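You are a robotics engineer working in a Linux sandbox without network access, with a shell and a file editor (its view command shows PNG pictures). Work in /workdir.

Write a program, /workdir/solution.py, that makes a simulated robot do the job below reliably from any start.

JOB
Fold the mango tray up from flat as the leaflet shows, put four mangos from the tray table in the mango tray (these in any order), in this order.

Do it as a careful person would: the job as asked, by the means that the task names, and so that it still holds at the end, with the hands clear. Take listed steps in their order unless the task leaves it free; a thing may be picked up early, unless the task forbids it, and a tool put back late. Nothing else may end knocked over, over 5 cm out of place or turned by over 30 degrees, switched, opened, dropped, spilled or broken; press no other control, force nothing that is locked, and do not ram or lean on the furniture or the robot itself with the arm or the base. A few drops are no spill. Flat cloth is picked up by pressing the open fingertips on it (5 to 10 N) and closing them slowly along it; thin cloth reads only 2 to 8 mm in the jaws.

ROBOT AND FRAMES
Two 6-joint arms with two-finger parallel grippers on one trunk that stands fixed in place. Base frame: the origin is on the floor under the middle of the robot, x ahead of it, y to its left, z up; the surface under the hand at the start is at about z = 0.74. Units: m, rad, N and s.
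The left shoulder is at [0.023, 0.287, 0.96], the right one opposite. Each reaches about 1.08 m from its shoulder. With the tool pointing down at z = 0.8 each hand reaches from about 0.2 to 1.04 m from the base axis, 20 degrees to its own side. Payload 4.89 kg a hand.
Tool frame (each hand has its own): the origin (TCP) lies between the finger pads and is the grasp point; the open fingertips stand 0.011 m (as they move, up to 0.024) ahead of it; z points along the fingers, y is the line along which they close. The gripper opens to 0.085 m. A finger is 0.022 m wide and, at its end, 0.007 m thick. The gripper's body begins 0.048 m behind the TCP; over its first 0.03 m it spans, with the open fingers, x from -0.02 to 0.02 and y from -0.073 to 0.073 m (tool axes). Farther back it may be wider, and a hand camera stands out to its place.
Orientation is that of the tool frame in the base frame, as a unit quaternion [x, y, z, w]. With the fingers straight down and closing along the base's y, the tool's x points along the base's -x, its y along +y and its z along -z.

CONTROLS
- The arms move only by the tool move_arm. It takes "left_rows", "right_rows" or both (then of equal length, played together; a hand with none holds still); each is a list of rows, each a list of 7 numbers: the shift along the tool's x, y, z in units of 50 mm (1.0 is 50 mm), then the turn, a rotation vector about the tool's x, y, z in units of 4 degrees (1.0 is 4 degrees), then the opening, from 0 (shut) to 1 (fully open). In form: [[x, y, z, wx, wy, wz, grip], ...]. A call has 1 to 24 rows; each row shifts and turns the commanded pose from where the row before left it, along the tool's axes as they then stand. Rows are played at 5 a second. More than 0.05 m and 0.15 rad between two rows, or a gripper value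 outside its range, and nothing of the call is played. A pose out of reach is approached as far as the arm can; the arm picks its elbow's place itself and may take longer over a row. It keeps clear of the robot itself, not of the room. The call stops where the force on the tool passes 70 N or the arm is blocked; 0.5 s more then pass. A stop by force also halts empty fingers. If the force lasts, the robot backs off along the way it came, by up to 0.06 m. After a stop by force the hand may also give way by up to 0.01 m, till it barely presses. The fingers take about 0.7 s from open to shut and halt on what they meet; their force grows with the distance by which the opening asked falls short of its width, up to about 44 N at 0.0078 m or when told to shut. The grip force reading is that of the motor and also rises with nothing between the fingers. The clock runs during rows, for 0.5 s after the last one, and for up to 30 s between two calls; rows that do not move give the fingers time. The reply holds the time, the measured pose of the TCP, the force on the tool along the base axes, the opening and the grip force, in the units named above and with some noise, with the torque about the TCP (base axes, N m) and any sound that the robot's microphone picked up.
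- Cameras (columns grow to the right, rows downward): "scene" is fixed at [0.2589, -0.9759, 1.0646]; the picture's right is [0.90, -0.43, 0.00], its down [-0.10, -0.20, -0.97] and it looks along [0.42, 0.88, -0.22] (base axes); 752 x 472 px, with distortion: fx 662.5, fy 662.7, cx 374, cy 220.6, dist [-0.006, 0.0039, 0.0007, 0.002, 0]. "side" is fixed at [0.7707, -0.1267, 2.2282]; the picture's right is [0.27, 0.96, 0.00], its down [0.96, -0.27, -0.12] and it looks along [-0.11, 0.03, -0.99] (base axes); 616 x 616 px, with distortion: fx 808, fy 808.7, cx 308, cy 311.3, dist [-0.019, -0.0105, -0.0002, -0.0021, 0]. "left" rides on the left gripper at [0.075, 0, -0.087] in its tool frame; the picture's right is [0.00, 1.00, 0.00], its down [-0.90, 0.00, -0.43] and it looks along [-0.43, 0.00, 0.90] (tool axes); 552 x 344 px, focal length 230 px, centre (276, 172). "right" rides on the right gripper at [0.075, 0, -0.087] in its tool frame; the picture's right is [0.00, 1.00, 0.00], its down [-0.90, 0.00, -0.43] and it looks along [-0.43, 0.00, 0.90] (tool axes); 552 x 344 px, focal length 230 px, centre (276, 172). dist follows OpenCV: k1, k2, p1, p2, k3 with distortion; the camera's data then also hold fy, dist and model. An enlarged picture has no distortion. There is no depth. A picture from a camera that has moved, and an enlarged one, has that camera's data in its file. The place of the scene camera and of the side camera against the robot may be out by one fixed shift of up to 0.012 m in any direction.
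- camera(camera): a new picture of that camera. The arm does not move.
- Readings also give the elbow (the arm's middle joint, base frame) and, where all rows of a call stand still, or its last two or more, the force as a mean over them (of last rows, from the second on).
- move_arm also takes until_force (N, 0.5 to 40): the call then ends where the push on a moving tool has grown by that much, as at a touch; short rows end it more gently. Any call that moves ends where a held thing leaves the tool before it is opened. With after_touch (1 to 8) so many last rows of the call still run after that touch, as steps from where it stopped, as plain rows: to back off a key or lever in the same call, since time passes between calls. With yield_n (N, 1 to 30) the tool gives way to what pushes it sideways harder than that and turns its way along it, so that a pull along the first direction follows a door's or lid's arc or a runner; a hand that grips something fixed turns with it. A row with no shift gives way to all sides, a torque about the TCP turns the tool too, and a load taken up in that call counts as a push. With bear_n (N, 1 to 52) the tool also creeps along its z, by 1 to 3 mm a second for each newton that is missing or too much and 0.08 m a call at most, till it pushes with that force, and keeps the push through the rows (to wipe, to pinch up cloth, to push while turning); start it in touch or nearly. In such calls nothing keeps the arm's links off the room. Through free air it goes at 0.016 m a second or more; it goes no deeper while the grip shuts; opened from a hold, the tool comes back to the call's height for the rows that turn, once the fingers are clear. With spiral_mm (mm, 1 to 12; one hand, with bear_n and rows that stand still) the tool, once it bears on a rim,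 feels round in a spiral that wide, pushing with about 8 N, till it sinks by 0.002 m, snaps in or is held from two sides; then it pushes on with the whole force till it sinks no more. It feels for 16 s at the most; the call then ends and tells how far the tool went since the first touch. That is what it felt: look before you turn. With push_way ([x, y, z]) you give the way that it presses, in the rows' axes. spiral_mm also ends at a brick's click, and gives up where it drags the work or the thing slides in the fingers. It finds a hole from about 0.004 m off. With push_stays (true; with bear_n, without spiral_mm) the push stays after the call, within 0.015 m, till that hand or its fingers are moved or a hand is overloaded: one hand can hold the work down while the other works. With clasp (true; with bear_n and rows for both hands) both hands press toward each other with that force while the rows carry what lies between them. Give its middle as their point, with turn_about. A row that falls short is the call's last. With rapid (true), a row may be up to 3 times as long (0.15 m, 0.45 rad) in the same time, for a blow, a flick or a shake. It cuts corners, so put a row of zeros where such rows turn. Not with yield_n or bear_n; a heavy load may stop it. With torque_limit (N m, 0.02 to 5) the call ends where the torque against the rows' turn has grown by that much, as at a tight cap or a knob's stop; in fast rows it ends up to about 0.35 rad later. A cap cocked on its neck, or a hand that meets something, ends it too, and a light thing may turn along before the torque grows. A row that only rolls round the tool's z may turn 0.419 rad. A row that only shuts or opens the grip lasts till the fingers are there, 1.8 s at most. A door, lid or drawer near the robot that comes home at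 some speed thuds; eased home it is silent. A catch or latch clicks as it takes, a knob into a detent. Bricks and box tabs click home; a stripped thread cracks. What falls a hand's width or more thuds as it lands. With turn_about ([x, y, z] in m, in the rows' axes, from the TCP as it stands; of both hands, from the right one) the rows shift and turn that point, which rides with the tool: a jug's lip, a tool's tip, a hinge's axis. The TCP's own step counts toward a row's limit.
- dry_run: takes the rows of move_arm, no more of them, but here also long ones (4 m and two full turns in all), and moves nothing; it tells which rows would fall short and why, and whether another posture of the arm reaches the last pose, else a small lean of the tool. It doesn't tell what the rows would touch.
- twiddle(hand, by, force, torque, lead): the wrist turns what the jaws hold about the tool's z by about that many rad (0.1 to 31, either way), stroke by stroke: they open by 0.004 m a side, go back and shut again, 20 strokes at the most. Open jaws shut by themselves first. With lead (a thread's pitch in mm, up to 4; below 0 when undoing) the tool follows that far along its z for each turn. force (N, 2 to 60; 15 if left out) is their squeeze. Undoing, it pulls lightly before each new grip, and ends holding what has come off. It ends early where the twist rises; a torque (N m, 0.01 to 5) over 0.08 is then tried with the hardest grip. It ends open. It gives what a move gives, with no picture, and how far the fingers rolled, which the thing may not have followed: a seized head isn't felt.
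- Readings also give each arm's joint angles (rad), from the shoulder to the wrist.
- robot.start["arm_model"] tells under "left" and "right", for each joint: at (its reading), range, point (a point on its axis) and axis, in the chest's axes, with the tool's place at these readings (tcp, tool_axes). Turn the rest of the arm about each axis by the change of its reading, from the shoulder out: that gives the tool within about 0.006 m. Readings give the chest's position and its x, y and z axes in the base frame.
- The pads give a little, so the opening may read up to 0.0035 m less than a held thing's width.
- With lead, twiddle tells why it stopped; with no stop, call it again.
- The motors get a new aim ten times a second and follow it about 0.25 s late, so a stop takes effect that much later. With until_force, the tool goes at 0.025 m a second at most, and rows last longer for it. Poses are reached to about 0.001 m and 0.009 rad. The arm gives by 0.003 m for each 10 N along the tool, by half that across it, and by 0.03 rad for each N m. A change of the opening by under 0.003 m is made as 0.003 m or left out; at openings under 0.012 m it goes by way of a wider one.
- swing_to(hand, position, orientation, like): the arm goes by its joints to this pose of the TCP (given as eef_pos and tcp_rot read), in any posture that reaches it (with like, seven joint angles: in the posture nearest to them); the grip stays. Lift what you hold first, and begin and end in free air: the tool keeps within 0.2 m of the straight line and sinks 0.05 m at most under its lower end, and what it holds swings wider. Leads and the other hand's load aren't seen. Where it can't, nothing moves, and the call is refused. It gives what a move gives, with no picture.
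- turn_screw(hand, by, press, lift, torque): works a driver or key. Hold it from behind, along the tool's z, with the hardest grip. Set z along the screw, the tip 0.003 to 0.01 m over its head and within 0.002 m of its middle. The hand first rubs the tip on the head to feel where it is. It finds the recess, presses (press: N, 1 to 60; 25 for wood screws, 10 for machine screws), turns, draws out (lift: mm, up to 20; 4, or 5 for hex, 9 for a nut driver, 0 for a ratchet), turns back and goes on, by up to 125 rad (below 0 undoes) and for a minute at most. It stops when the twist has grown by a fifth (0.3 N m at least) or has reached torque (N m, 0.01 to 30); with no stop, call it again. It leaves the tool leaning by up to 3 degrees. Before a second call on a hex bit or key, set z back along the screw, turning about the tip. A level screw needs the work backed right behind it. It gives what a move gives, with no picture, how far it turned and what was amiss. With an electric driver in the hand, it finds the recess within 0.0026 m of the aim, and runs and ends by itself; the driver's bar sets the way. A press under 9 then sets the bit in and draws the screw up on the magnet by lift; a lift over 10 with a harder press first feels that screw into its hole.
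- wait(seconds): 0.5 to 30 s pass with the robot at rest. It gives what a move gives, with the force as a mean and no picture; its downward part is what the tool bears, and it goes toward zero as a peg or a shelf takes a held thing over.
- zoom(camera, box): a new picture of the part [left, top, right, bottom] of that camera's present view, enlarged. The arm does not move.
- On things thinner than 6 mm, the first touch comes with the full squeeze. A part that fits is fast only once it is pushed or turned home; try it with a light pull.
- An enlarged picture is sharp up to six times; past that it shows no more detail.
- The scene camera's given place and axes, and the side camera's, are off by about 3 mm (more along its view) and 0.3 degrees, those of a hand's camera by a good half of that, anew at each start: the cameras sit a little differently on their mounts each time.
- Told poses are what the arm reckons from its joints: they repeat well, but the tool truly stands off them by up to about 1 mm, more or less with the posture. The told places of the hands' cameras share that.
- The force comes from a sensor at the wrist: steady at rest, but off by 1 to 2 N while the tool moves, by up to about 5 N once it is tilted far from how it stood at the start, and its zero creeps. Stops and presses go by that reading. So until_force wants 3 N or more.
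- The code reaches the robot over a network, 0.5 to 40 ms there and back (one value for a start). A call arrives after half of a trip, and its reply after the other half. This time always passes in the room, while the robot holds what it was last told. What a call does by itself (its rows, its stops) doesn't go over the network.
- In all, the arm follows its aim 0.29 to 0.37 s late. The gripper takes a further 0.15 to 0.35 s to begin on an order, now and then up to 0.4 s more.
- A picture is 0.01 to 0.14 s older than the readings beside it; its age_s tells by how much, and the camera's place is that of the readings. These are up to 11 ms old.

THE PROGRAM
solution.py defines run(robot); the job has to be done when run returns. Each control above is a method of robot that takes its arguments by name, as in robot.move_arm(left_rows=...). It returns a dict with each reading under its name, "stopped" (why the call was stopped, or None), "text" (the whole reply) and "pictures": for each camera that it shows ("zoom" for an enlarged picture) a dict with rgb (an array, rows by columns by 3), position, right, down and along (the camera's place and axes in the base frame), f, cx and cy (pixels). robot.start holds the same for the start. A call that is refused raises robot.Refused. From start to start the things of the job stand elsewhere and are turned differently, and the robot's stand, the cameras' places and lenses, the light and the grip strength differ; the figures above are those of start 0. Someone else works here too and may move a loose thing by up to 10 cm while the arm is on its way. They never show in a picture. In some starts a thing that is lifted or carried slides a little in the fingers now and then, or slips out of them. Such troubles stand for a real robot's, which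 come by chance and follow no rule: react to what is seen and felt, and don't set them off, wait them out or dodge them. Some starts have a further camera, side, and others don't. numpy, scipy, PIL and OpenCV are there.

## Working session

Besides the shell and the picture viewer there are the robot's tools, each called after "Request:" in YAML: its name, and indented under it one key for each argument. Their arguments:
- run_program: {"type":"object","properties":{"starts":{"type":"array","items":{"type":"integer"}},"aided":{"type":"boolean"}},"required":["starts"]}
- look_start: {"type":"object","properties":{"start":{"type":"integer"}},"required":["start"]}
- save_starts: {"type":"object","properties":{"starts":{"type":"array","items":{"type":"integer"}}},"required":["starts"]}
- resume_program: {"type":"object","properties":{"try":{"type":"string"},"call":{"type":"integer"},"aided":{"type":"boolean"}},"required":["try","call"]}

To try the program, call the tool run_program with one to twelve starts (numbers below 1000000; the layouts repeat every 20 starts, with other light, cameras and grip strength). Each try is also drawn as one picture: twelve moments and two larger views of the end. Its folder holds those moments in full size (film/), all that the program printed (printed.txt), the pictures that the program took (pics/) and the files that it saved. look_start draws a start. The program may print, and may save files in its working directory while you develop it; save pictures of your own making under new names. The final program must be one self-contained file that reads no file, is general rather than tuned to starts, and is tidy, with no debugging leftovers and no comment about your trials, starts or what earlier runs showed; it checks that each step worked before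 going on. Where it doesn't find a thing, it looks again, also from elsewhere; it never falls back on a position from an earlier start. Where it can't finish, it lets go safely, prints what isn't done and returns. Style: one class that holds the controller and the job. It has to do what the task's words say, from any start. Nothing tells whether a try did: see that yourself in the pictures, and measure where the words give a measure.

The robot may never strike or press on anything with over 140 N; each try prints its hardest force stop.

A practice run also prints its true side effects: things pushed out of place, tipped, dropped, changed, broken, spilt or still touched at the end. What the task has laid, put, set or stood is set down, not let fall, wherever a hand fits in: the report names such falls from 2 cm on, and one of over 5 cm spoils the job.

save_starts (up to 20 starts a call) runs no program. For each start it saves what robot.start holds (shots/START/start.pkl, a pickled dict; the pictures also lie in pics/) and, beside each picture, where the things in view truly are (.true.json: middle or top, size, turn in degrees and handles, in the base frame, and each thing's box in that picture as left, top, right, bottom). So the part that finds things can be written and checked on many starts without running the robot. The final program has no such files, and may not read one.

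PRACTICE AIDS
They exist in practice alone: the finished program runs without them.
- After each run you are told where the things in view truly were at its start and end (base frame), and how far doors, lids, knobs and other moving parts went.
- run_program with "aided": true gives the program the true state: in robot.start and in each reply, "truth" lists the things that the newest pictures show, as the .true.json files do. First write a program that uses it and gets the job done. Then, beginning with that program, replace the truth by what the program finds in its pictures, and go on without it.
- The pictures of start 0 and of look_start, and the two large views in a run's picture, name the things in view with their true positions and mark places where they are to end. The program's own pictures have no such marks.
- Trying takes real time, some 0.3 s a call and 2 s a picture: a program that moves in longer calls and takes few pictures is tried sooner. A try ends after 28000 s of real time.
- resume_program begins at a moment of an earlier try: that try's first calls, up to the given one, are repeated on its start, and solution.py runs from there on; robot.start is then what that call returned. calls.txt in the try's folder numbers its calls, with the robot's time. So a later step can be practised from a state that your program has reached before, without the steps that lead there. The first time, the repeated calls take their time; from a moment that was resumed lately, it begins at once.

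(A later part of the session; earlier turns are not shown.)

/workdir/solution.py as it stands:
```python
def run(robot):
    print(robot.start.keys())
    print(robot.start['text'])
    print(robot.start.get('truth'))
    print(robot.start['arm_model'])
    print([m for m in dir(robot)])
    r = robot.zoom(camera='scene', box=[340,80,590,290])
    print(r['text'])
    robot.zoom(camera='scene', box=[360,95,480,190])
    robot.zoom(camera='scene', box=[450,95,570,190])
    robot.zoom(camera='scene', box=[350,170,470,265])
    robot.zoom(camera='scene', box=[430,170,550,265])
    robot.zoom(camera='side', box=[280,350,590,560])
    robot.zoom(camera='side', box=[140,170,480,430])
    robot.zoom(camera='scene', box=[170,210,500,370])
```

View /workdir/runs/002_start0/pics/001_zoom.png

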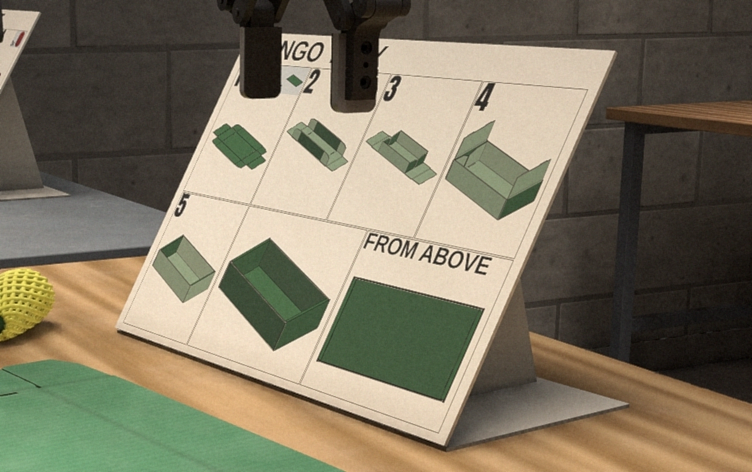

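View /workdir/runs/002_start0/pics/006_zoom.png

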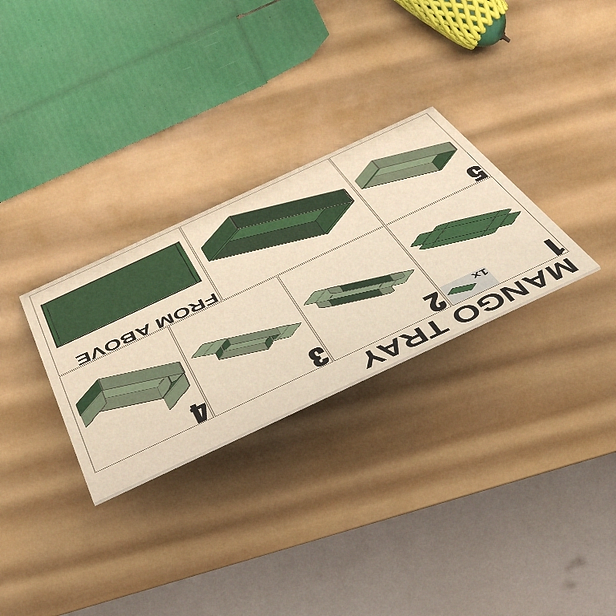

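View /workdir/runs/002_start0/pics/007_zoom.png

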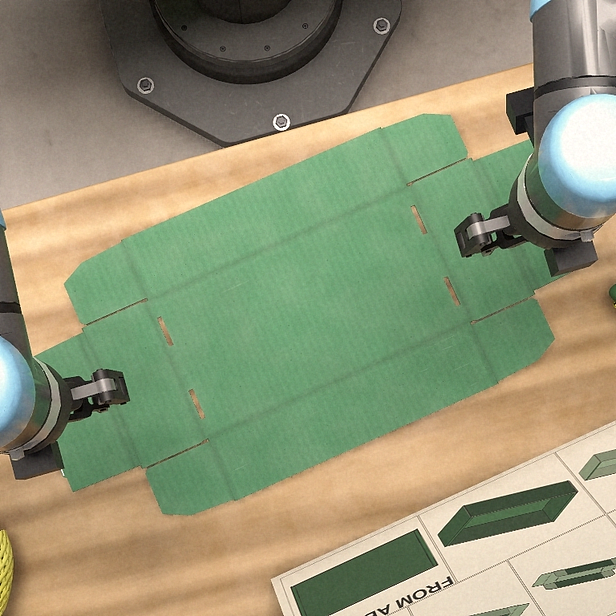

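View /workdir/runs/002_start0/pics/008_zoom.png

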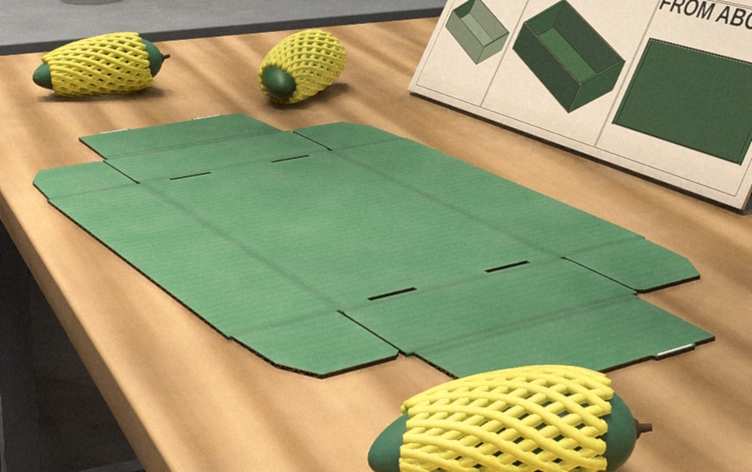

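```bash
cd /workdir; cat > show.py <<'EOF'
import pickle, json, glob, numpy as np
from PIL import Image
ims=[]
for s in range(20):
    st=pickle.load(open(f'shots/{s}/start.pkl','rb'))
    th={}
    things=[]
    for c in ['side','scene','left','right']:
        try: t=json.load(open(f'shots/{s}/pics/000_{c}.true.json'))['things']
        except: continue
        for x in t:
            k=(x['name'],tuple(x.get('centre',x.get('top'))))
            th[k]=x
    print(s, list(st['pictures'].keys()), np.round(st['left_eef_pos'],3), np.round(st['right_eef_pos'],3), st['chest position'])
    for k,x in th.items():
        if x['name'] in('mango tray','mango') or 'tray' not in x['name']: print('    ',x['name'],k[1],x.get('size'),x.get('yaw'))
    print('    ', {k[0][11:]:x['pivot'] for k,x in th.items() if 'pivot' in x and 'left' in k[0]})
def sheet(c,sz,cols,fn,rng):
    ims=[Image.open(f'shots/{s}/pics/000_{c}.png').resize(sz) for s in rng]
    W=Image.new('RGB',(sz[0]*cols,sz[1]*((len(ims)+cols-1)//cols)))
    for i,im in enumerate(ims): W.paste(im,((i%cols)*sz[0],(i//cols)*sz[1]))
    W.save(fn)
sheet('side',(400,400),5,'pics/side_all.png',range(20))
sheet('scene',(500,314),4,'pics/scene_all.png',range(20))
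EOF
python3 show.py
```

```text
0 ['scene', 'right', 'left', 'side'] [0.6   0.13  0.975] [ 0.642 -0.312  1.004] [0.0, 0.0001, 0.9599]
     mango tray (0.588, -0.069, 0.741) [0.296, 0.153, 0.003] -82.0
     mango (0.523, -0.443, 0.765) [0.114, 0.059, 0.054] -27.0
     mango (0.756, -0.453, 0.765) [0.114, 0.059, 0.054] -27.0
     mango (0.686, 0.275, 0.765) [0.114, 0.059, 0.054] 43.0
     mango (0.528, 0.361, 0.765) [0.114, 0.059, 0.054] -14.0
     {'left outer wall': [0.568, 0.077, 0.741], 'left wall top': [0.558, 0.146, 0.741], 'left back ear': [0.679, 0.09, 0.741], 'left inner wall': [0.557, 0.152, 0.741], 'left front ear': [0.457, 0.058, 0.741]}
1 ['scene', 'right', 'left', 'side'] [0.669 0.344 1.055] [ 0.527 -0.191  1.046] [-0.0, -0.0001, 0.9602]
     mango tray (0.58, 0.04, 0.741) [0.296, 0.153, 0.003] 70.0
     mango (0.69, -0.366, 0.765) [0.114, 0.059, 0.054] 3.0
     mango (0.687, 0.398, 0.765) [0.114, 0.059, 0.054] -21.0
     mango (0.521, -0.361, 0.765) [0.114, 0.059, 0.054] 14.0
     mango (0.501, 0.413, 0.765) [0.114, 0.059, 0.054] -44.0
     {'left wall top': [0.505, -0.163, 0.741], 'left inner wall': [0.502, -0.17, 0.741], 'left outer wall': [0.529, -0.099, 0.741], 'left front ear': [0.635, -0.134, 0.741], 'left back ear': [0.425, -0.057, 0.741]}
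2 ['scene', 'right', 'left', 'side'] [0.599 0.318 1.049] [ 0.618 -0.185  1.074] [-0.0, -0.0001, 0.9601]
     mango tray (0.759, 0.056, 0.741) [0.296, 0.153, 0.003] -83.0
     mango (0.628, -0.215, 0.765) [0.114, 0.059, 0.054] 2.0
     mango (0.654, 0.41, 0.765) [0.114, 0.059, 0.054] -12.0
     mango (0.91, -0.231, 0.765) [0.114, 0.059, 0.054] -33.0
     mango (0.836, 0.372, 0.765) [0.114, 0.059, 0.054] 12.0
     {'left front ear': [0.629, 0.186, 0.741], 'left inner wall': [0.73, 0.279, 0.741], 'left wall top': [0.731, 0.272, 0.741], 'left outer wall': [0.739, 0.203, 0.741], 'left back ear': [0.851, 0.214, 0.741]}
3 ['scene', 'right', 'left', 'side'] [0.582 0.233 1.029] [ 0.532 -0.179  0.976] [-0.0, -0.0001, 0.9599]
     mango tray (0.68, 0.048, 0.741) [0.296, 0.153, 0.003] -95.0
     mango (0.898, 0.335, 0.765) [0.114, 0.059, 0.054] 13.0
     mango (0.624, 0.394, 0.765) [0.114, 0.059, 0.054] -23.0
     mango (0.923, -0.288, 0.765) [0.114, 0.059, 0.054] -28.0
     mango (0.602, -0.387, 0.765) [0.114, 0.059, 0.054] 20.0
     {'left front ear': [0.582, 0.203, 0.741], 'left outer wall': [0.694, 0.196, 0.741], 'left wall top': [0.7, 0.265, 0.741], 'left inner wall': [0.701, 0.272, 0.741]}
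4 ['scene', 'right', 'left', 'side'] [0.58  0.316 1.025] [ 0.533 -0.173  1.051] [-0.0, -0.0002, 0.9601]
     mango tray (0.63, 0.074, 0.741) [0.296, 0.153, 0.003] 113.0
     mango (0.523, -0.344, 0.765) [0.114, 0.059, 0.054] 33.0
     mango (0.688, -0.3, 0.765) [0.114, 0.059, 0.054] -35.0
     mango (0.735, 0.329, 0.765) [0.114, 0.059, 0.054] -11.0
     mango (0.521, 0.442, 0.765) [0.114, 0.059, 0.054] -5.0
     {'left back ear': [0.584, -0.103, 0.741], 'left outer wall': [0.688, -0.062, 0.741], 'left wall top': [0.715, -0.126, 0.741], 'left inner wall': [0.718, -0.132, 0.741]}
5 ['scene', 'right', 'left', 'side'] [0.663 0.289 1.007] [ 0.516 -0.218  1.017] [-0.0003, -0.0001, 0.9601]
     mango tray (0.706, 0.069, 0.741) [0.296, 0.153, 0.003] -64.0
     mango (0.78, -0.311, 0.765) [0.114, 0.059, 0.054] 25.0
     mango (0.573, -0.32, 0.765) [0.114, 0.059, 0.054] -14.0
     mango (0.559, 0.42, 0.765) [0.114, 0.059, 0.054] -28.0
     mango (0.772, 0.482, 0.765) [0.114, 0.059, 0.054] -15.0
     leaflet (0.994, 0.157, 0.873) [0.42, 0.193, 0.265] -83.0
     {'left wall top': [0.611, 0.265, 0.741], 'left back ear': [0.743, 0.249, 0.741], 'left outer wall': [0.641, 0.203, 0.741], 'left inner wall': [0.608, 0.271, 0.741], 'left front ear': [0.542, 0.151, 0.741]}
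6 ['scene', 'right', 'left', 'side'] [0.557 0.268 1.04 ] [ 0.641 -0.236  1.001] [0.0003, -0.0, 0.9602]
     mango tray (0.634, 0.116, 0.741) [0.296, 0.153, 0.003] 103.0
     mango (0.88, 0.356, 0.765) [0.114, 0.059, 0.054] -12.0
     mango (0.722, -0.289, 0.765) [0.114, 0.059, 0.054] -10.0
     mango (0.593, 0.468, 0.765) [0.114, 0.059, 0.054] 21.0
     mango (0.554, -0.312, 0.765) [0.114, 0.059, 0.054] 47.0
     {'left inner wall': [0.682, -0.103, 0.741], 'left wall top': [0.681, -0.096, 0.741], 'left back ear': [0.556, -0.05, 0.741], 'left outer wall': [0.666, -0.029, 0.741]}
7 ['scene', 'right', 'left', 'side'] [0.578 0.298 1.057] [ 0.713 -0.38   1.004] [-0.0001, -0.0001, 0.9601]
     mango tray (0.618, -0.008, 0.741) [0.296, 0.153, 0.003] -69.0
     mango (0.525, 0.337, 0.765) [0.114, 0.059, 0.054] -3.0
     mango (0.721, -0.381, 0.765) [0.114, 0.059, 0.054] 11.0
     mango (0.539, -0.357, 0.765) [0.114, 0.059, 0.054] 19.0
     mango (0.808, 0.328, 0.765) [0.114, 0.059, 0.054] -32.0
     {'left inner wall': [0.537, 0.201, 0.741], 'left wall top': [0.539, 0.195, 0.741], 'left back ear': [0.67, 0.168, 0.741], 'left outer wall': [0.565, 0.131, 0.741], 'left front ear': [0.462, 0.087, 0.741]}
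8 ['scene', 'right', 'left', 'side'] [0.525 0.195 1.046] [ 0.555 -0.268  1.08 ] [0.0001, 0.0001, 0.9599]
     mango tray (0.675, -0.115, 0.741) [0.296, 0.153, 0.003] 87.0
     mango (0.873, -0.498, 0.765) [0.114, 0.059, 0.054] -7.0
     mango (0.649, 0.292, 0.765) [0.114, 0.059, 0.054] 5.0
     mango (0.597, -0.426, 0.765) [0.114, 0.059, 0.054] 26.0
     mango (0.799, 0.321, 0.765) [0.114, 0.059, 0.054] -32.0
     {'left back ear': [0.557, -0.255, 0.741], 'left outer wall': [0.668, -0.263, 0.741], 'left wall top': [0.665, -0.332, 0.742], 'left inner wall': [0.665, -0.339, 0.742], 'left front ear': [0.78, -0.265, 0.741]}
9 ['scene', 'right', 'left', 'side'] [0.59  0.297 1.047] [ 0.592 -0.287  1.011] [-0.0, -0.0001, 0.96]
     mango tray (0.613, 0.007, 0.741) [0.296, 0.153, 0.003] -65.0
     mango (0.607, -0.433, 0.765) [0.114, 0.059, 0.054] 3.0
     mango (0.701, 0.311, 0.765) [0.114, 0.059, 0.054] -17.0
     mango (0.831, -0.351, 0.765) [0.114, 0.059, 0.054] -30.0
     mango (0.545, 0.372, 0.765) [0.114, 0.059, 0.054] -5.0
     {'left back ear': [0.651, 0.186, 0.741], 'left inner wall': [0.516, 0.21, 0.741], 'left wall top': [0.519, 0.203, 0.741], 'left outer wall': [0.549, 0.141, 0.741]}
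10 ['scene', 'right', 'left', 'side'] [0.642 0.052 0.997] [ 0.548 -0.431  1.   ] [-0.0, -0.0001, 0.9602]
     mango tray (0.569, -0.137, 0.741) [0.296, 0.153, 0.003] 100.0
     mango (0.611, -0.489, 0.765) [0.114, 0.059, 0.054] -31.0
     mango (0.754, 0.158, 0.765) [0.114, 0.059, 0.054] 22.0
     mango (0.438, -0.476, 0.765) [0.114, 0.059, 0.054] 1.0
     mango (0.437, 0.297, 0.765) [0.114, 0.059, 0.054] -17.0
     {'left inner wall': [0.606, -0.358, 0.741], 'left wall top': [0.605, -0.351, 0.741], 'left back ear': [0.483, -0.298, 0.741], 'left outer wall': [0.594, -0.283, 0.741], 'left front ear': [0.703, -0.261, 0.741]}
11 ['scene', 'right', 'left', 'side'] [0.536 0.165 1.076] [ 0.548 -0.233  1.054] [0.0001, -0.0, 0.96]
     mango tray (0.55, -0.036, 0.741) [0.296, 0.153, 0.003] -104.0
     mango (0.773, 0.346, 0.765) [0.114, 0.059, 0.054] 32.0
     mango (0.712, -0.309, 0.765) [0.114, 0.059, 0.054] -21.0
     mango (0.523, 0.292, 0.765) [0.114, 0.059, 0.054] -5.0
     mango (0.525, -0.403, 0.765) [0.114, 0.059, 0.054] -24.0
     {'left front ear': [0.476, 0.131, 0.741], 'left outer wall': [0.585, 0.108, 0.741], 'left wall top': [0.602, 0.175, 0.741], 'left inner wall': [0.603, 0.182, 0.741]}
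12 ['scene', 'right', 'left', 'side'] [0.593 0.337 1.057] [ 0.627 -0.097  0.997] [0.0, -0.0001, 0.9601]
     mango tray (0.698, 0.149, 0.741) [0.296, 0.153, 0.003] -80.0
     mango (0.8, 0.519, 0.765) [0.114, 0.059, 0.054] -15.0
     mango (0.588, 0.483, 0.765) [0.114, 0.059, 0.054] -7.0
     mango (0.865, -0.222, 0.765) [0.114, 0.059, 0.054] -7.0
     mango (0.646, -0.316, 0.765) [0.114, 0.059, 0.054] 19.0
     {'left front ear': [0.563, 0.272, 0.741], 'left wall top': [0.66, 0.363, 0.741], 'left outer wall': [0.672, 0.295, 0.741], 'left inner wall': [0.658, 0.37, 0.741]}
13 ['scene', 'right', 'left', 'side'] [0.645 0.212 1.03 ] [ 0.669 -0.328  1.078] [-0.0002, 0.0002, 0.9599]
     mango tray (0.572, -0.054, 0.741) [0.296, 0.153, 0.003] -116.0
     mango (0.54, -0.45, 0.765) [0.114, 0.059, 0.054] 22.0
     mango (0.548, 0.259, 0.765) [0.114, 0.059, 0.054] -4.0
     mango (0.724, -0.425, 0.765) [0.114, 0.059, 0.054] -5.0
     mango (0.748, 0.352, 0.765) [0.114, 0.059, 0.054] 3.0
     {'left inner wall': [0.671, 0.147, 0.741], 'left wall top': [0.668, 0.141, 0.741], 'left outer wall': [0.637, 0.079, 0.741], 'left front ear': [0.536, 0.125, 0.741], 'left back ear': [0.736, 0.027, 0.741]}
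14 ['scene', 'right', 'left', 'side'] [0.664 0.307 1.011] [ 0.65  -0.303  1.054] [-0.0001, 0.0, 0.96]
     mango tray (0.6, 0.027, 0.741) [0.296, 0.153, 0.003] -84.0
     mango (0.454, 0.426, 0.765) [0.114, 0.059, 0.054] 23.0
     mango (0.601, -0.351, 0.765) [0.114, 0.059, 0.054] 23.0
     mango (0.447, -0.307, 0.765) [0.114, 0.059, 0.054] -4.0
     mango (0.697, 0.3, 0.765) [0.114, 0.059, 0.054] -10.0
     {'left inner wall': [0.577, 0.25, 0.741], 'left back ear': [0.696, 0.183, 0.741], 'left wall top': [0.578, 0.244, 0.741], 'left outer wall': [0.585, 0.175, 0.741], 'left front ear': [0.474, 0.16, 0.741]}
15 ['scene', 'right', 'left', 'side'] [0.664 0.268 1.01 ] [ 0.513 -0.227  1.069] [-0.0002, 0.0001, 0.9601]
     mango tray (0.518, -0.058, 0.741) [0.296, 0.153, 0.003] -68.0
     mango (0.533, 0.365, 0.765) [0.114, 0.059, 0.054] -23.0
     mango (0.68, -0.389, 0.765) [0.114, 0.059, 0.054] -12.0
     mango (0.461, 0.251, 0.765) [0.114, 0.059, 0.054] -3.0
     mango (0.482, -0.468, 0.765) [0.114, 0.059, 0.054] -4.0
     {'left back ear': [0.568, 0.118, 0.742], 'left inner wall': [0.435, 0.15, 0.742], 'left wall top': [0.437, 0.144, 0.742], 'left outer wall': [0.463, 0.08, 0.741]}
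16 ['scene', 'right', 'left', 'side'] [0.624 0.204 1.014] [ 0.554 -0.351  1.058] [-0.0001, -0.0, 0.96]
     mango tray (0.587, -0.048, 0.741) [0.296, 0.153, 0.003] -85.0
     mango (0.525, 0.259, 0.765) [0.114, 0.059, 0.054] -5.0
     mango (0.729, -0.432, 0.765) [0.114, 0.059, 0.054] -42.0
     mango (0.751, 0.351, 0.765) [0.114, 0.059, 0.054] 21.0
     mango (0.522, -0.429, 0.765) [0.114, 0.059, 0.054] -21.0
     {'left inner wall': [0.568, 0.175, 0.741], 'left wall top': [0.569, 0.168, 0.741], 'left back ear': [0.686, 0.106, 0.741], 'left outer wall': [0.575, 0.1, 0.741], 'left front ear': [0.464, 0.087, 0.741]}
17 ['scene', 'right', 'left', 'side'] [0.582 0.182 0.988] [ 0.687 -0.365  0.973] [0.0003, 0.0001, 0.96]
     mango tray (0.738, -0.074, 0.741) [0.296, 0.153, 0.003] 81.0
     mango (0.646, -0.464, 0.765) [0.114, 0.059, 0.054] 42.0
     mango (0.652, 0.293, 0.765) [0.114, 0.059, 0.054] 0.0
     mango (0.922, 0.196, 0.765) [0.114, 0.059, 0.054] 31.0
     mango (0.836, -0.448, 0.765) [0.114, 0.059, 0.054] -12.0
     {'left inner wall': [0.703, -0.296, 0.741], 'left wall top': [0.704, -0.289, 0.741], 'left outer wall': [0.715, -0.221, 0.741], 'left back ear': [0.605, -0.2, 0.741], 'left front ear': [0.826, -0.235, 0.741]}
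18 ['scene', 'right', 'left', 'side'] [0.587 0.152 1.076] [ 0.634 -0.39   1.028] [0.0001, 0.0, 0.96]
     mango tray (0.691, -0.128, 0.741) [0.296, 0.153, 0.003] -95.0
     mango (0.775, -0.417, 0.765) [0.114, 0.059, 0.054] -10.0
     mango (0.792, 0.225, 0.765) [0.114, 0.059, 0.054] -31.0
     mango (0.589, 0.375, 0.765) [0.114, 0.059, 0.054] -39.0
     mango (0.566, -0.382, 0.765) [0.114, 0.059, 0.054] 27.0
     {'left front ear': [0.592, 0.027, 0.741], 'left inner wall': [0.711, 0.096, 0.741], 'left wall top': [0.71, 0.089, 0.741], 'left outer wall': [0.704, 0.02, 0.741]}
19 ['scene', 'right', 'left', 'side'] [0.611 0.346 1.059] [ 0.525 -0.196  1.075] [0.0, 0.0, 0.9599]
     mango tray (0.712, 0.093, 0.741) [0.296, 0.153, 0.003] -113.0
     mango (0.793, -0.2, 0.765) [0.114, 0.059, 0.054] -3.0
     mango (0.773, 0.478, 0.765) [0.114, 0.059, 0.054] 32.0
     mango (0.63, -0.304, 0.765) [0.114, 0.059, 0.054] 16.0
     mango (0.592, 0.394, 0.765) [0.114, 0.059, 0.054] -3.0
     {'left front ear': [0.665, 0.27, 0.741], 'left outer wall': [0.769, 0.23, 0.741], 'left wall top': [0.796, 0.294, 0.741], 'left inner wall': [0.799, 0.3, 0.741]}
```

View /workdir/pics/side_all.png

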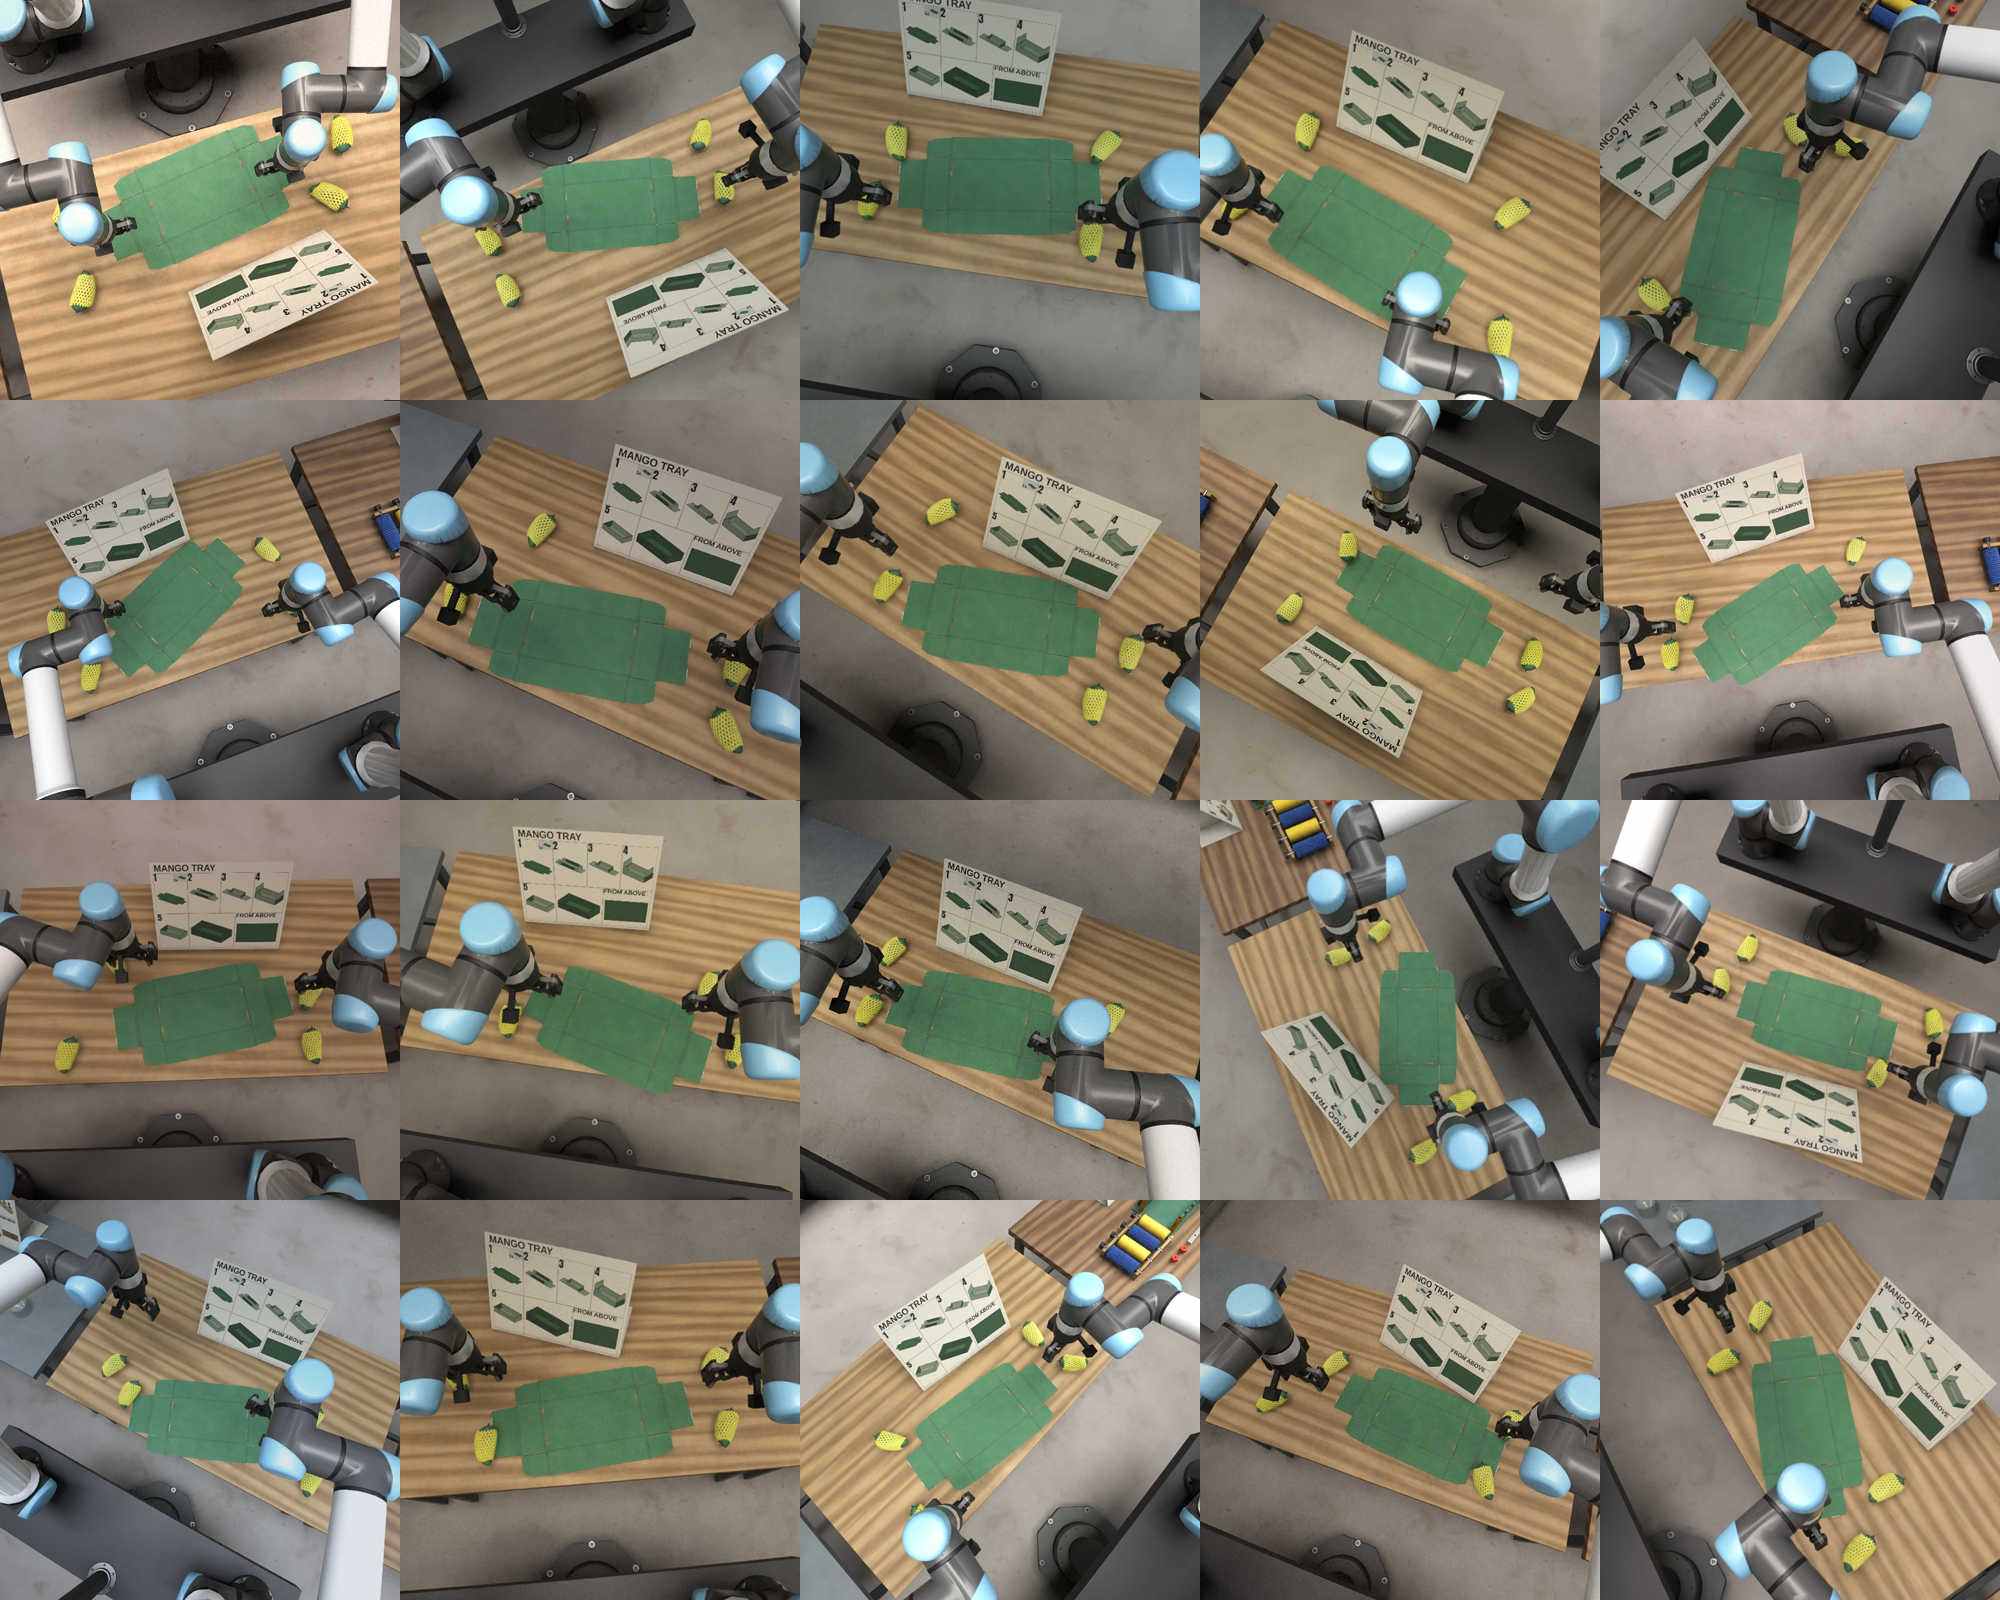

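View /workdir/pics/scene_all.png

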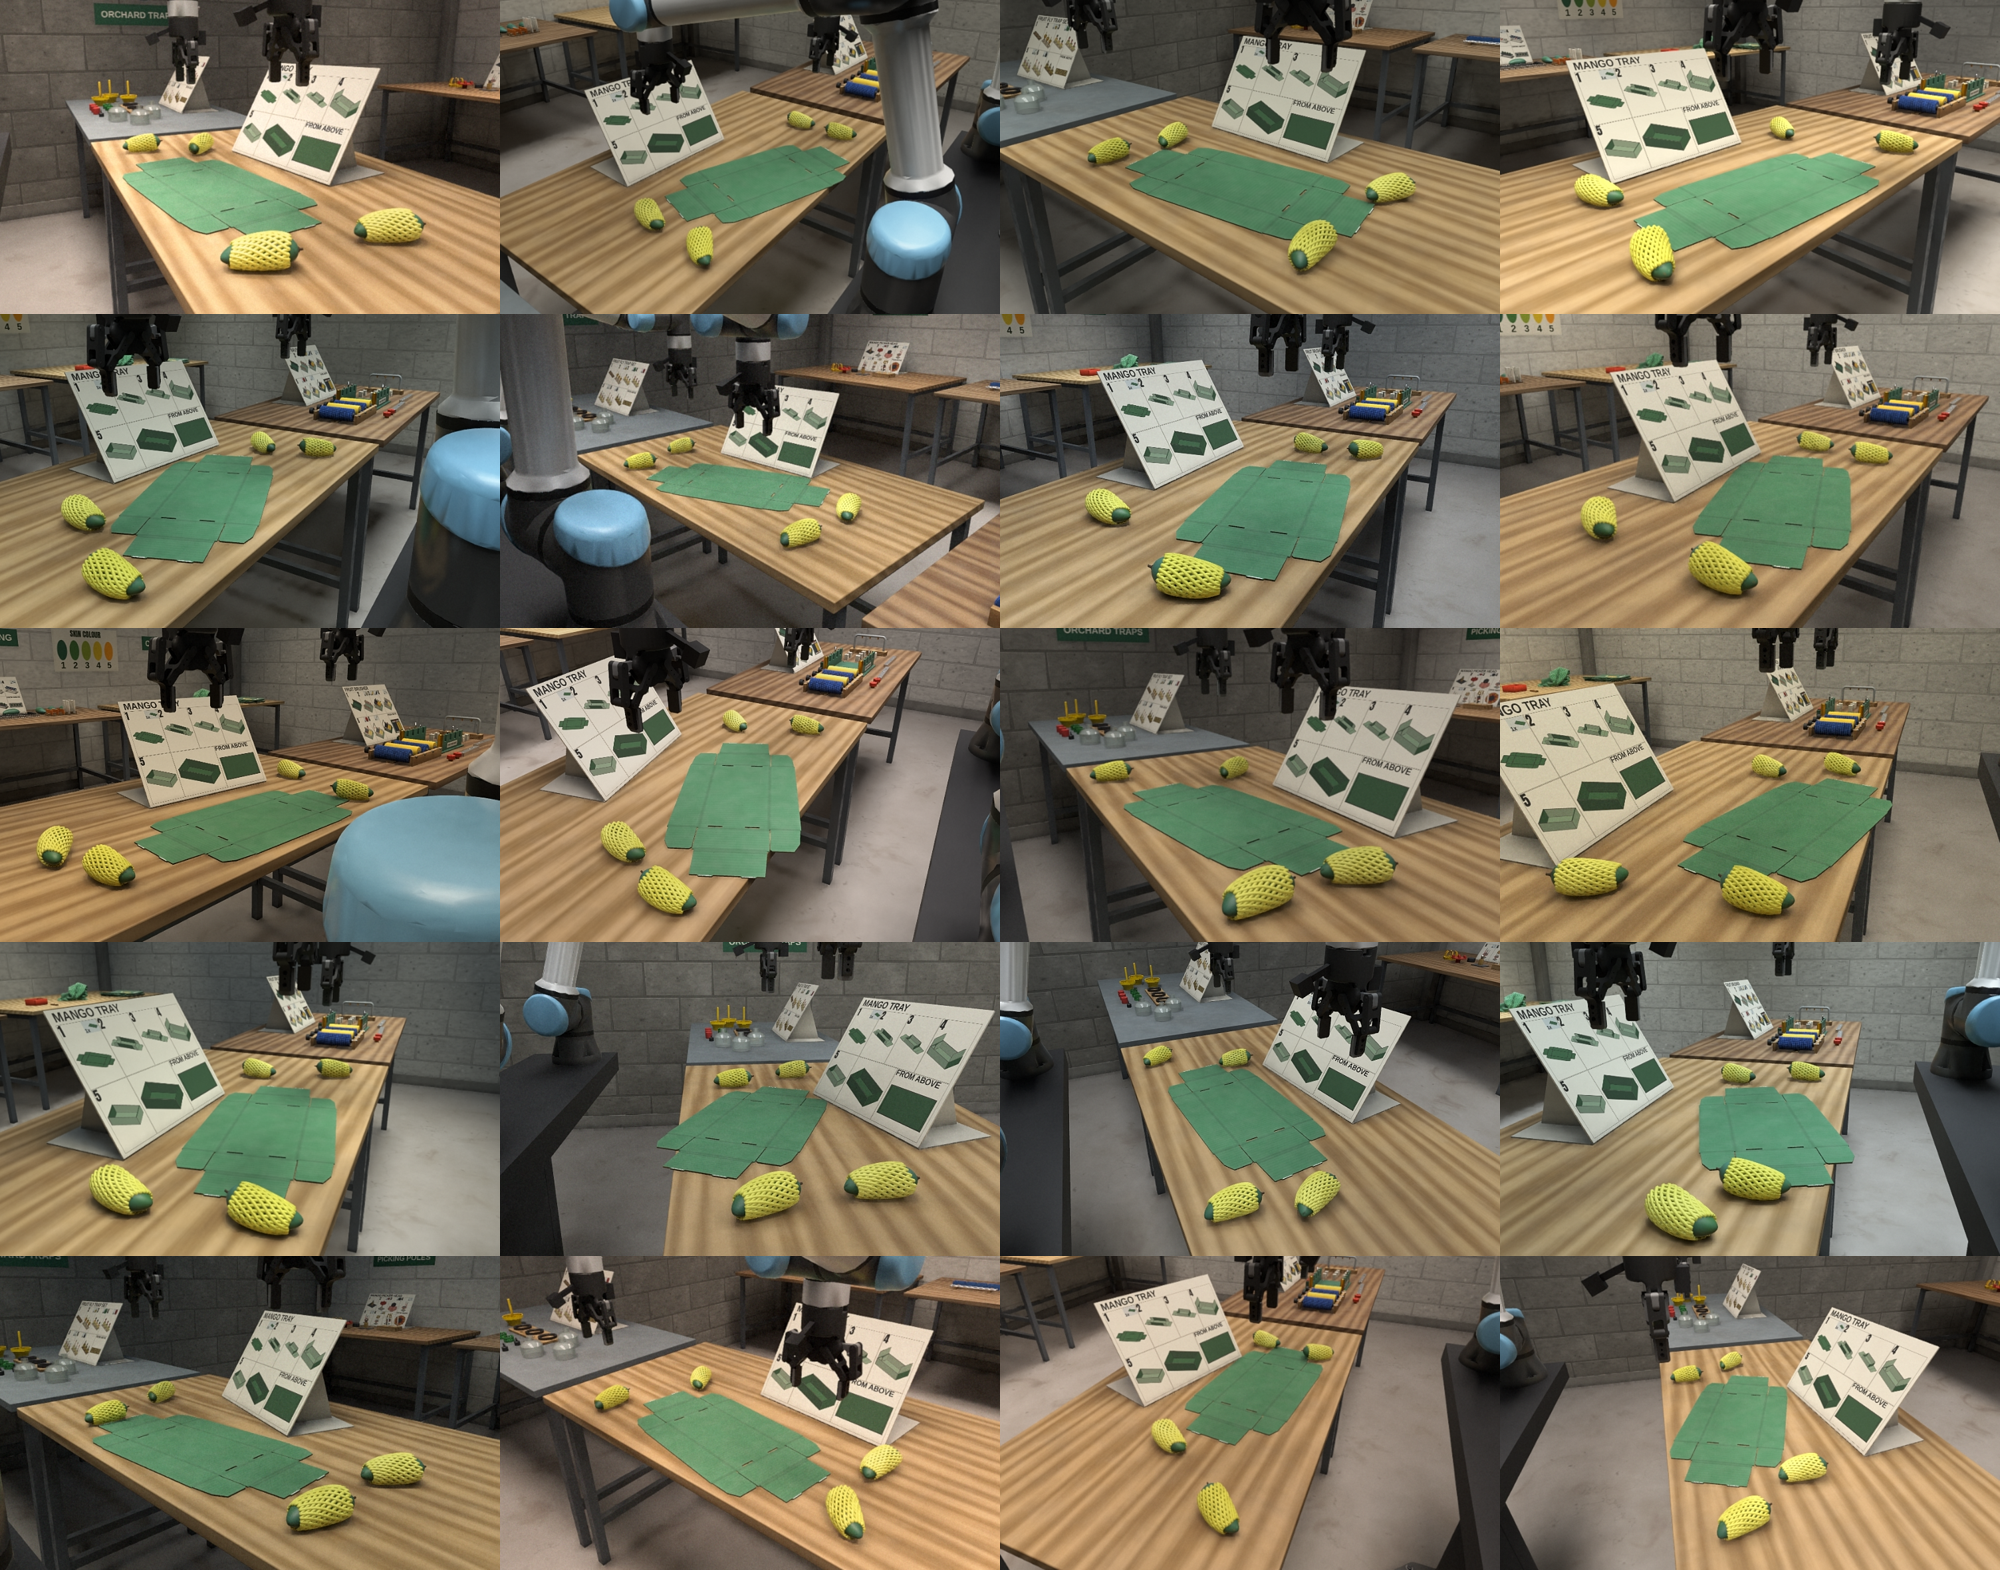

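```bash
cd /workdir; mkdir -p dev; cat > dev/lib.py <<'EOF'
import numpy as np, time, os, pickle
from scipy.spatial.transform import Rotation as Rot
np.set_printoptions(precision=4, suppress=True, linewidth=200)
Z=np.array([0,0,1.0])
def unit(v):
    v=np.asarray(v,float); return v/np.linalg.norm(v)
def frame(z,x):
    z=unit(z); x=np.asarray(x,float); x=unit(x-z*(x@z)); return np.column_stack([x,np.cross(z,x),z])
def rot(axis,deg): return Rot.from_rotvec(unit(axis)*np.radians(deg)).as_matrix()
class B:
    def __init__(s,robot):
        s.r=robot; s.last=robot.start; s.truth=robot.start.get('truth')
        s.grip={h:min(1,s.last[h+'_finger_gap']/0.085) for h in('left','right')}
    def pos(s,h): return np.array(s.last[h+'_eef_pos'])
    def R(s,h): return Rot.from_quat(s.last[h+'_tcp_rot']).as_matrix()
    def F(s,h): return np.array(s.last[h+'_contact_force'])
    def take(s,r):
        if 'left_eef_pos' in r: s.last=r
        if r.get('truth'): s.truth=r['truth']
        return r
    def rows(s,h,wps,step=0.045,turn=0.14,start=None):
        p,R=start or (s.pos(h),s.R(h)); g=s.grip[h]; out=[]
        for w in wps:
            p1=p if w[0] is None else np.asarray(w[0],float); R1=R if len(w)<2 or w[1] is None else w[1]
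            g1=g if len(w)<3 or w[2] is None else w[2]
            rv=Rot.from_matrix(R.T@R1).as_rotvec()
            n=max(1,int(np.ceil(np.linalg.norm(p1-p)/step)),int(np.ceil(np.linalg.norm(rv)/turn)))
            d=(p1-p)/n
            for i in range(n):
                out.append([*(R.T@d/0.05),*(np.degrees(rv/n)/4),g+(g1-g)*(i+1)/n if len(w)>3 else g1])
                R=R@Rot.from_rotvec(rv/n).as_matrix()
            p,R,g=p1,R1,g1
        s.grip[h]=g
        return [[float(x) for x in r] for r in out]
    def go(s,left=None,right=None,step=0.045,turn=0.14,v=False,**kw):
        rr={h:s.rows(h,w,step,turn) for h,w in(('left',left),('right',right)) if w}
        n=max(len(x) for x in rr.values())
        for h in rr: rr[h]+=[[0]*6+[rr[h][-1][6]]]*(n-len(rr[h]))
        for i in range(0,n,24):
            r=s.take(s.r.move_arm(**{h+'_rows':rr[h][i:i+24] for h in rr},**kw))
            if r['stopped']: print('  stopped:',r['stopped']); break
        if v: print(r['text'])
        return r
    def mv(s,h,wps,**kw): return s.go(**{h:wps},**kw)
    def st(s,tag=''):
        print(f"{tag} t={s.last['t']:.1f}",*[f"{h[0]}: {s.loc(s.pos(h)) if hasattr(s,'T') else s.pos(h)} F {np.round(s.T.T@s.F(h) if hasattr(s,'T') else s.F(h),1)} g {s.last[h+'_finger_gap']:.4f}" for h in('left','right')])
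    def cam(s,c): return s.take(s.r.camera(camera=c))
    def zoom(s,c,box): return s.take(s.r.zoom(camera=c,box=[int(b) for b in box]))
    def settray(s):
        t={x['name']:x for x in s.truth}
        c=np.array(t['mango tray']['centre']); yaw=np.radians(t['mango tray']['yaw'])
        u=np.array([np.cos(yaw),np.sin(yaw),0]); u*=np.sign(u[1])
        # tray frame: x away from robot, y to left, z up, origin on the table
        s.T=np.column_stack([np.cross(u,Z),u,Z]); s.O=np.array([c[0],c[1],0.74])
    def W(s,x,y,z): return s.O+s.T@np.array([x,y,z])
    def loc(s,p): return s.T.T@(np.asarray(p)-s.O)
    def angles(s,tag=''):
        out=[]
        for x in s.truth:
            n=x['name']
            if n=='mango tray': out.append(f"tray {s.loc(x['centre'])} yaw {x['yaw']} tilt {x['tilt']}")
            if 'now' in x:
                e=''
                if 'ear' in n:
                    p=s.loc(x['pivot']); e=f"(wall {np.degrees(np.arctan2(p[2]-0.0015,abs(p[0])-0.0765)):.0f})"
                out.append(f"{n[11:]} {x['now']}{e}")
        print(tag,'; '.join(sorted(out)))
    def proj(s,pic,p):
        d=np.asarray(p)-pic['position']; z=d@pic['along']
        return np.array([pic['cx']+pic['f']*(d@pic['right'])/z,pic['cy']+pic['f']*(d@pic['down'])/z])
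    def see(s,p,r=0.2,c='scene'):
        pic=CAMS.get(c) or s.r.start['pictures'][c]
        q=s.proj(pic,p); h,w=pic['rgb'].shape[:2]
        k=r*pic['f']/np.linalg.norm(np.asarray(p)-pic['position'])
        return s.zoom(c,[max(0,q[0]-k),max(0,q[1]-k*h/w),min(w,q[0]+k),min(h,q[1]+k*h/w)])
CAMS={}
EOF
cat > dev/mk.sh <<'EOF'
#!/bin/bash
cat /workdir/dev/lib.py - > /workdir/solution.py
EOF
chmod +x dev/mk.sh
dev/mk.sh <<'EOF'
def run(robot):
    print(os.getcwd(), os.path.exists('/workdir/dev/lib.py'))
    b=B(robot); b.settray()
    Rd=frame(-Z,-b.T[:,0])
    t=time.time()
    r=b.go(left=[(b.W(0.0,0.22,0.2),Rd,0.0)],right=[(b.W(0.0,-0.22,0.2),Rd,0.0)],v=True)
    print(time.time()-t, r.keys(), r['pictures'].keys())
    b.st()
    b.cam('left'); b.cam('right')
    b.go(left=[(b.W(0.03,0.22,0.07),Rd,0.0)],right=[(b.W(0.0,-0.05,0.06),Rd,0.0)]); b.st()
    b.cam('left'); b.cam('right')
    r=b.mv('right',[(b.W(0.0,-0.05,0.0),Rd,0.0)],until_force=4,v=True); b.st('touch')
    b.take(robot.wait(seconds=1)); b.st('wait')
    for i in range(3):
        b.mv('right',[(b.pos('right')-0.001*Z,)]); b.st('1mm')
    b.mv('right',[(b.pos('right'),)]); b.st('0')
    b.mv('right',[(b.pos('right'),)]); b.st('0')
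    b.see(b.pos('right')+0.04*Z,0.15)
    for g in(0.25,0.5,0.75,1.0):
        b.mv('right',[(b.W(0.0,-0.05,0.04),Rd,g),(None,),(None,),(None,)])
        b.mv('right',[(b.W(0.0,-0.05,0.0),Rd,g)],until_force=4); b.st('touch %.2f'%g)
    b.see(b.pos('right')+0.04*Z,0.15)
    print(robot.dry_run(left_rows=b.rows('left',[(b.W(0,0.0,0.04),Rd)]))['text'])
EOF
```

```text
(no output)
```

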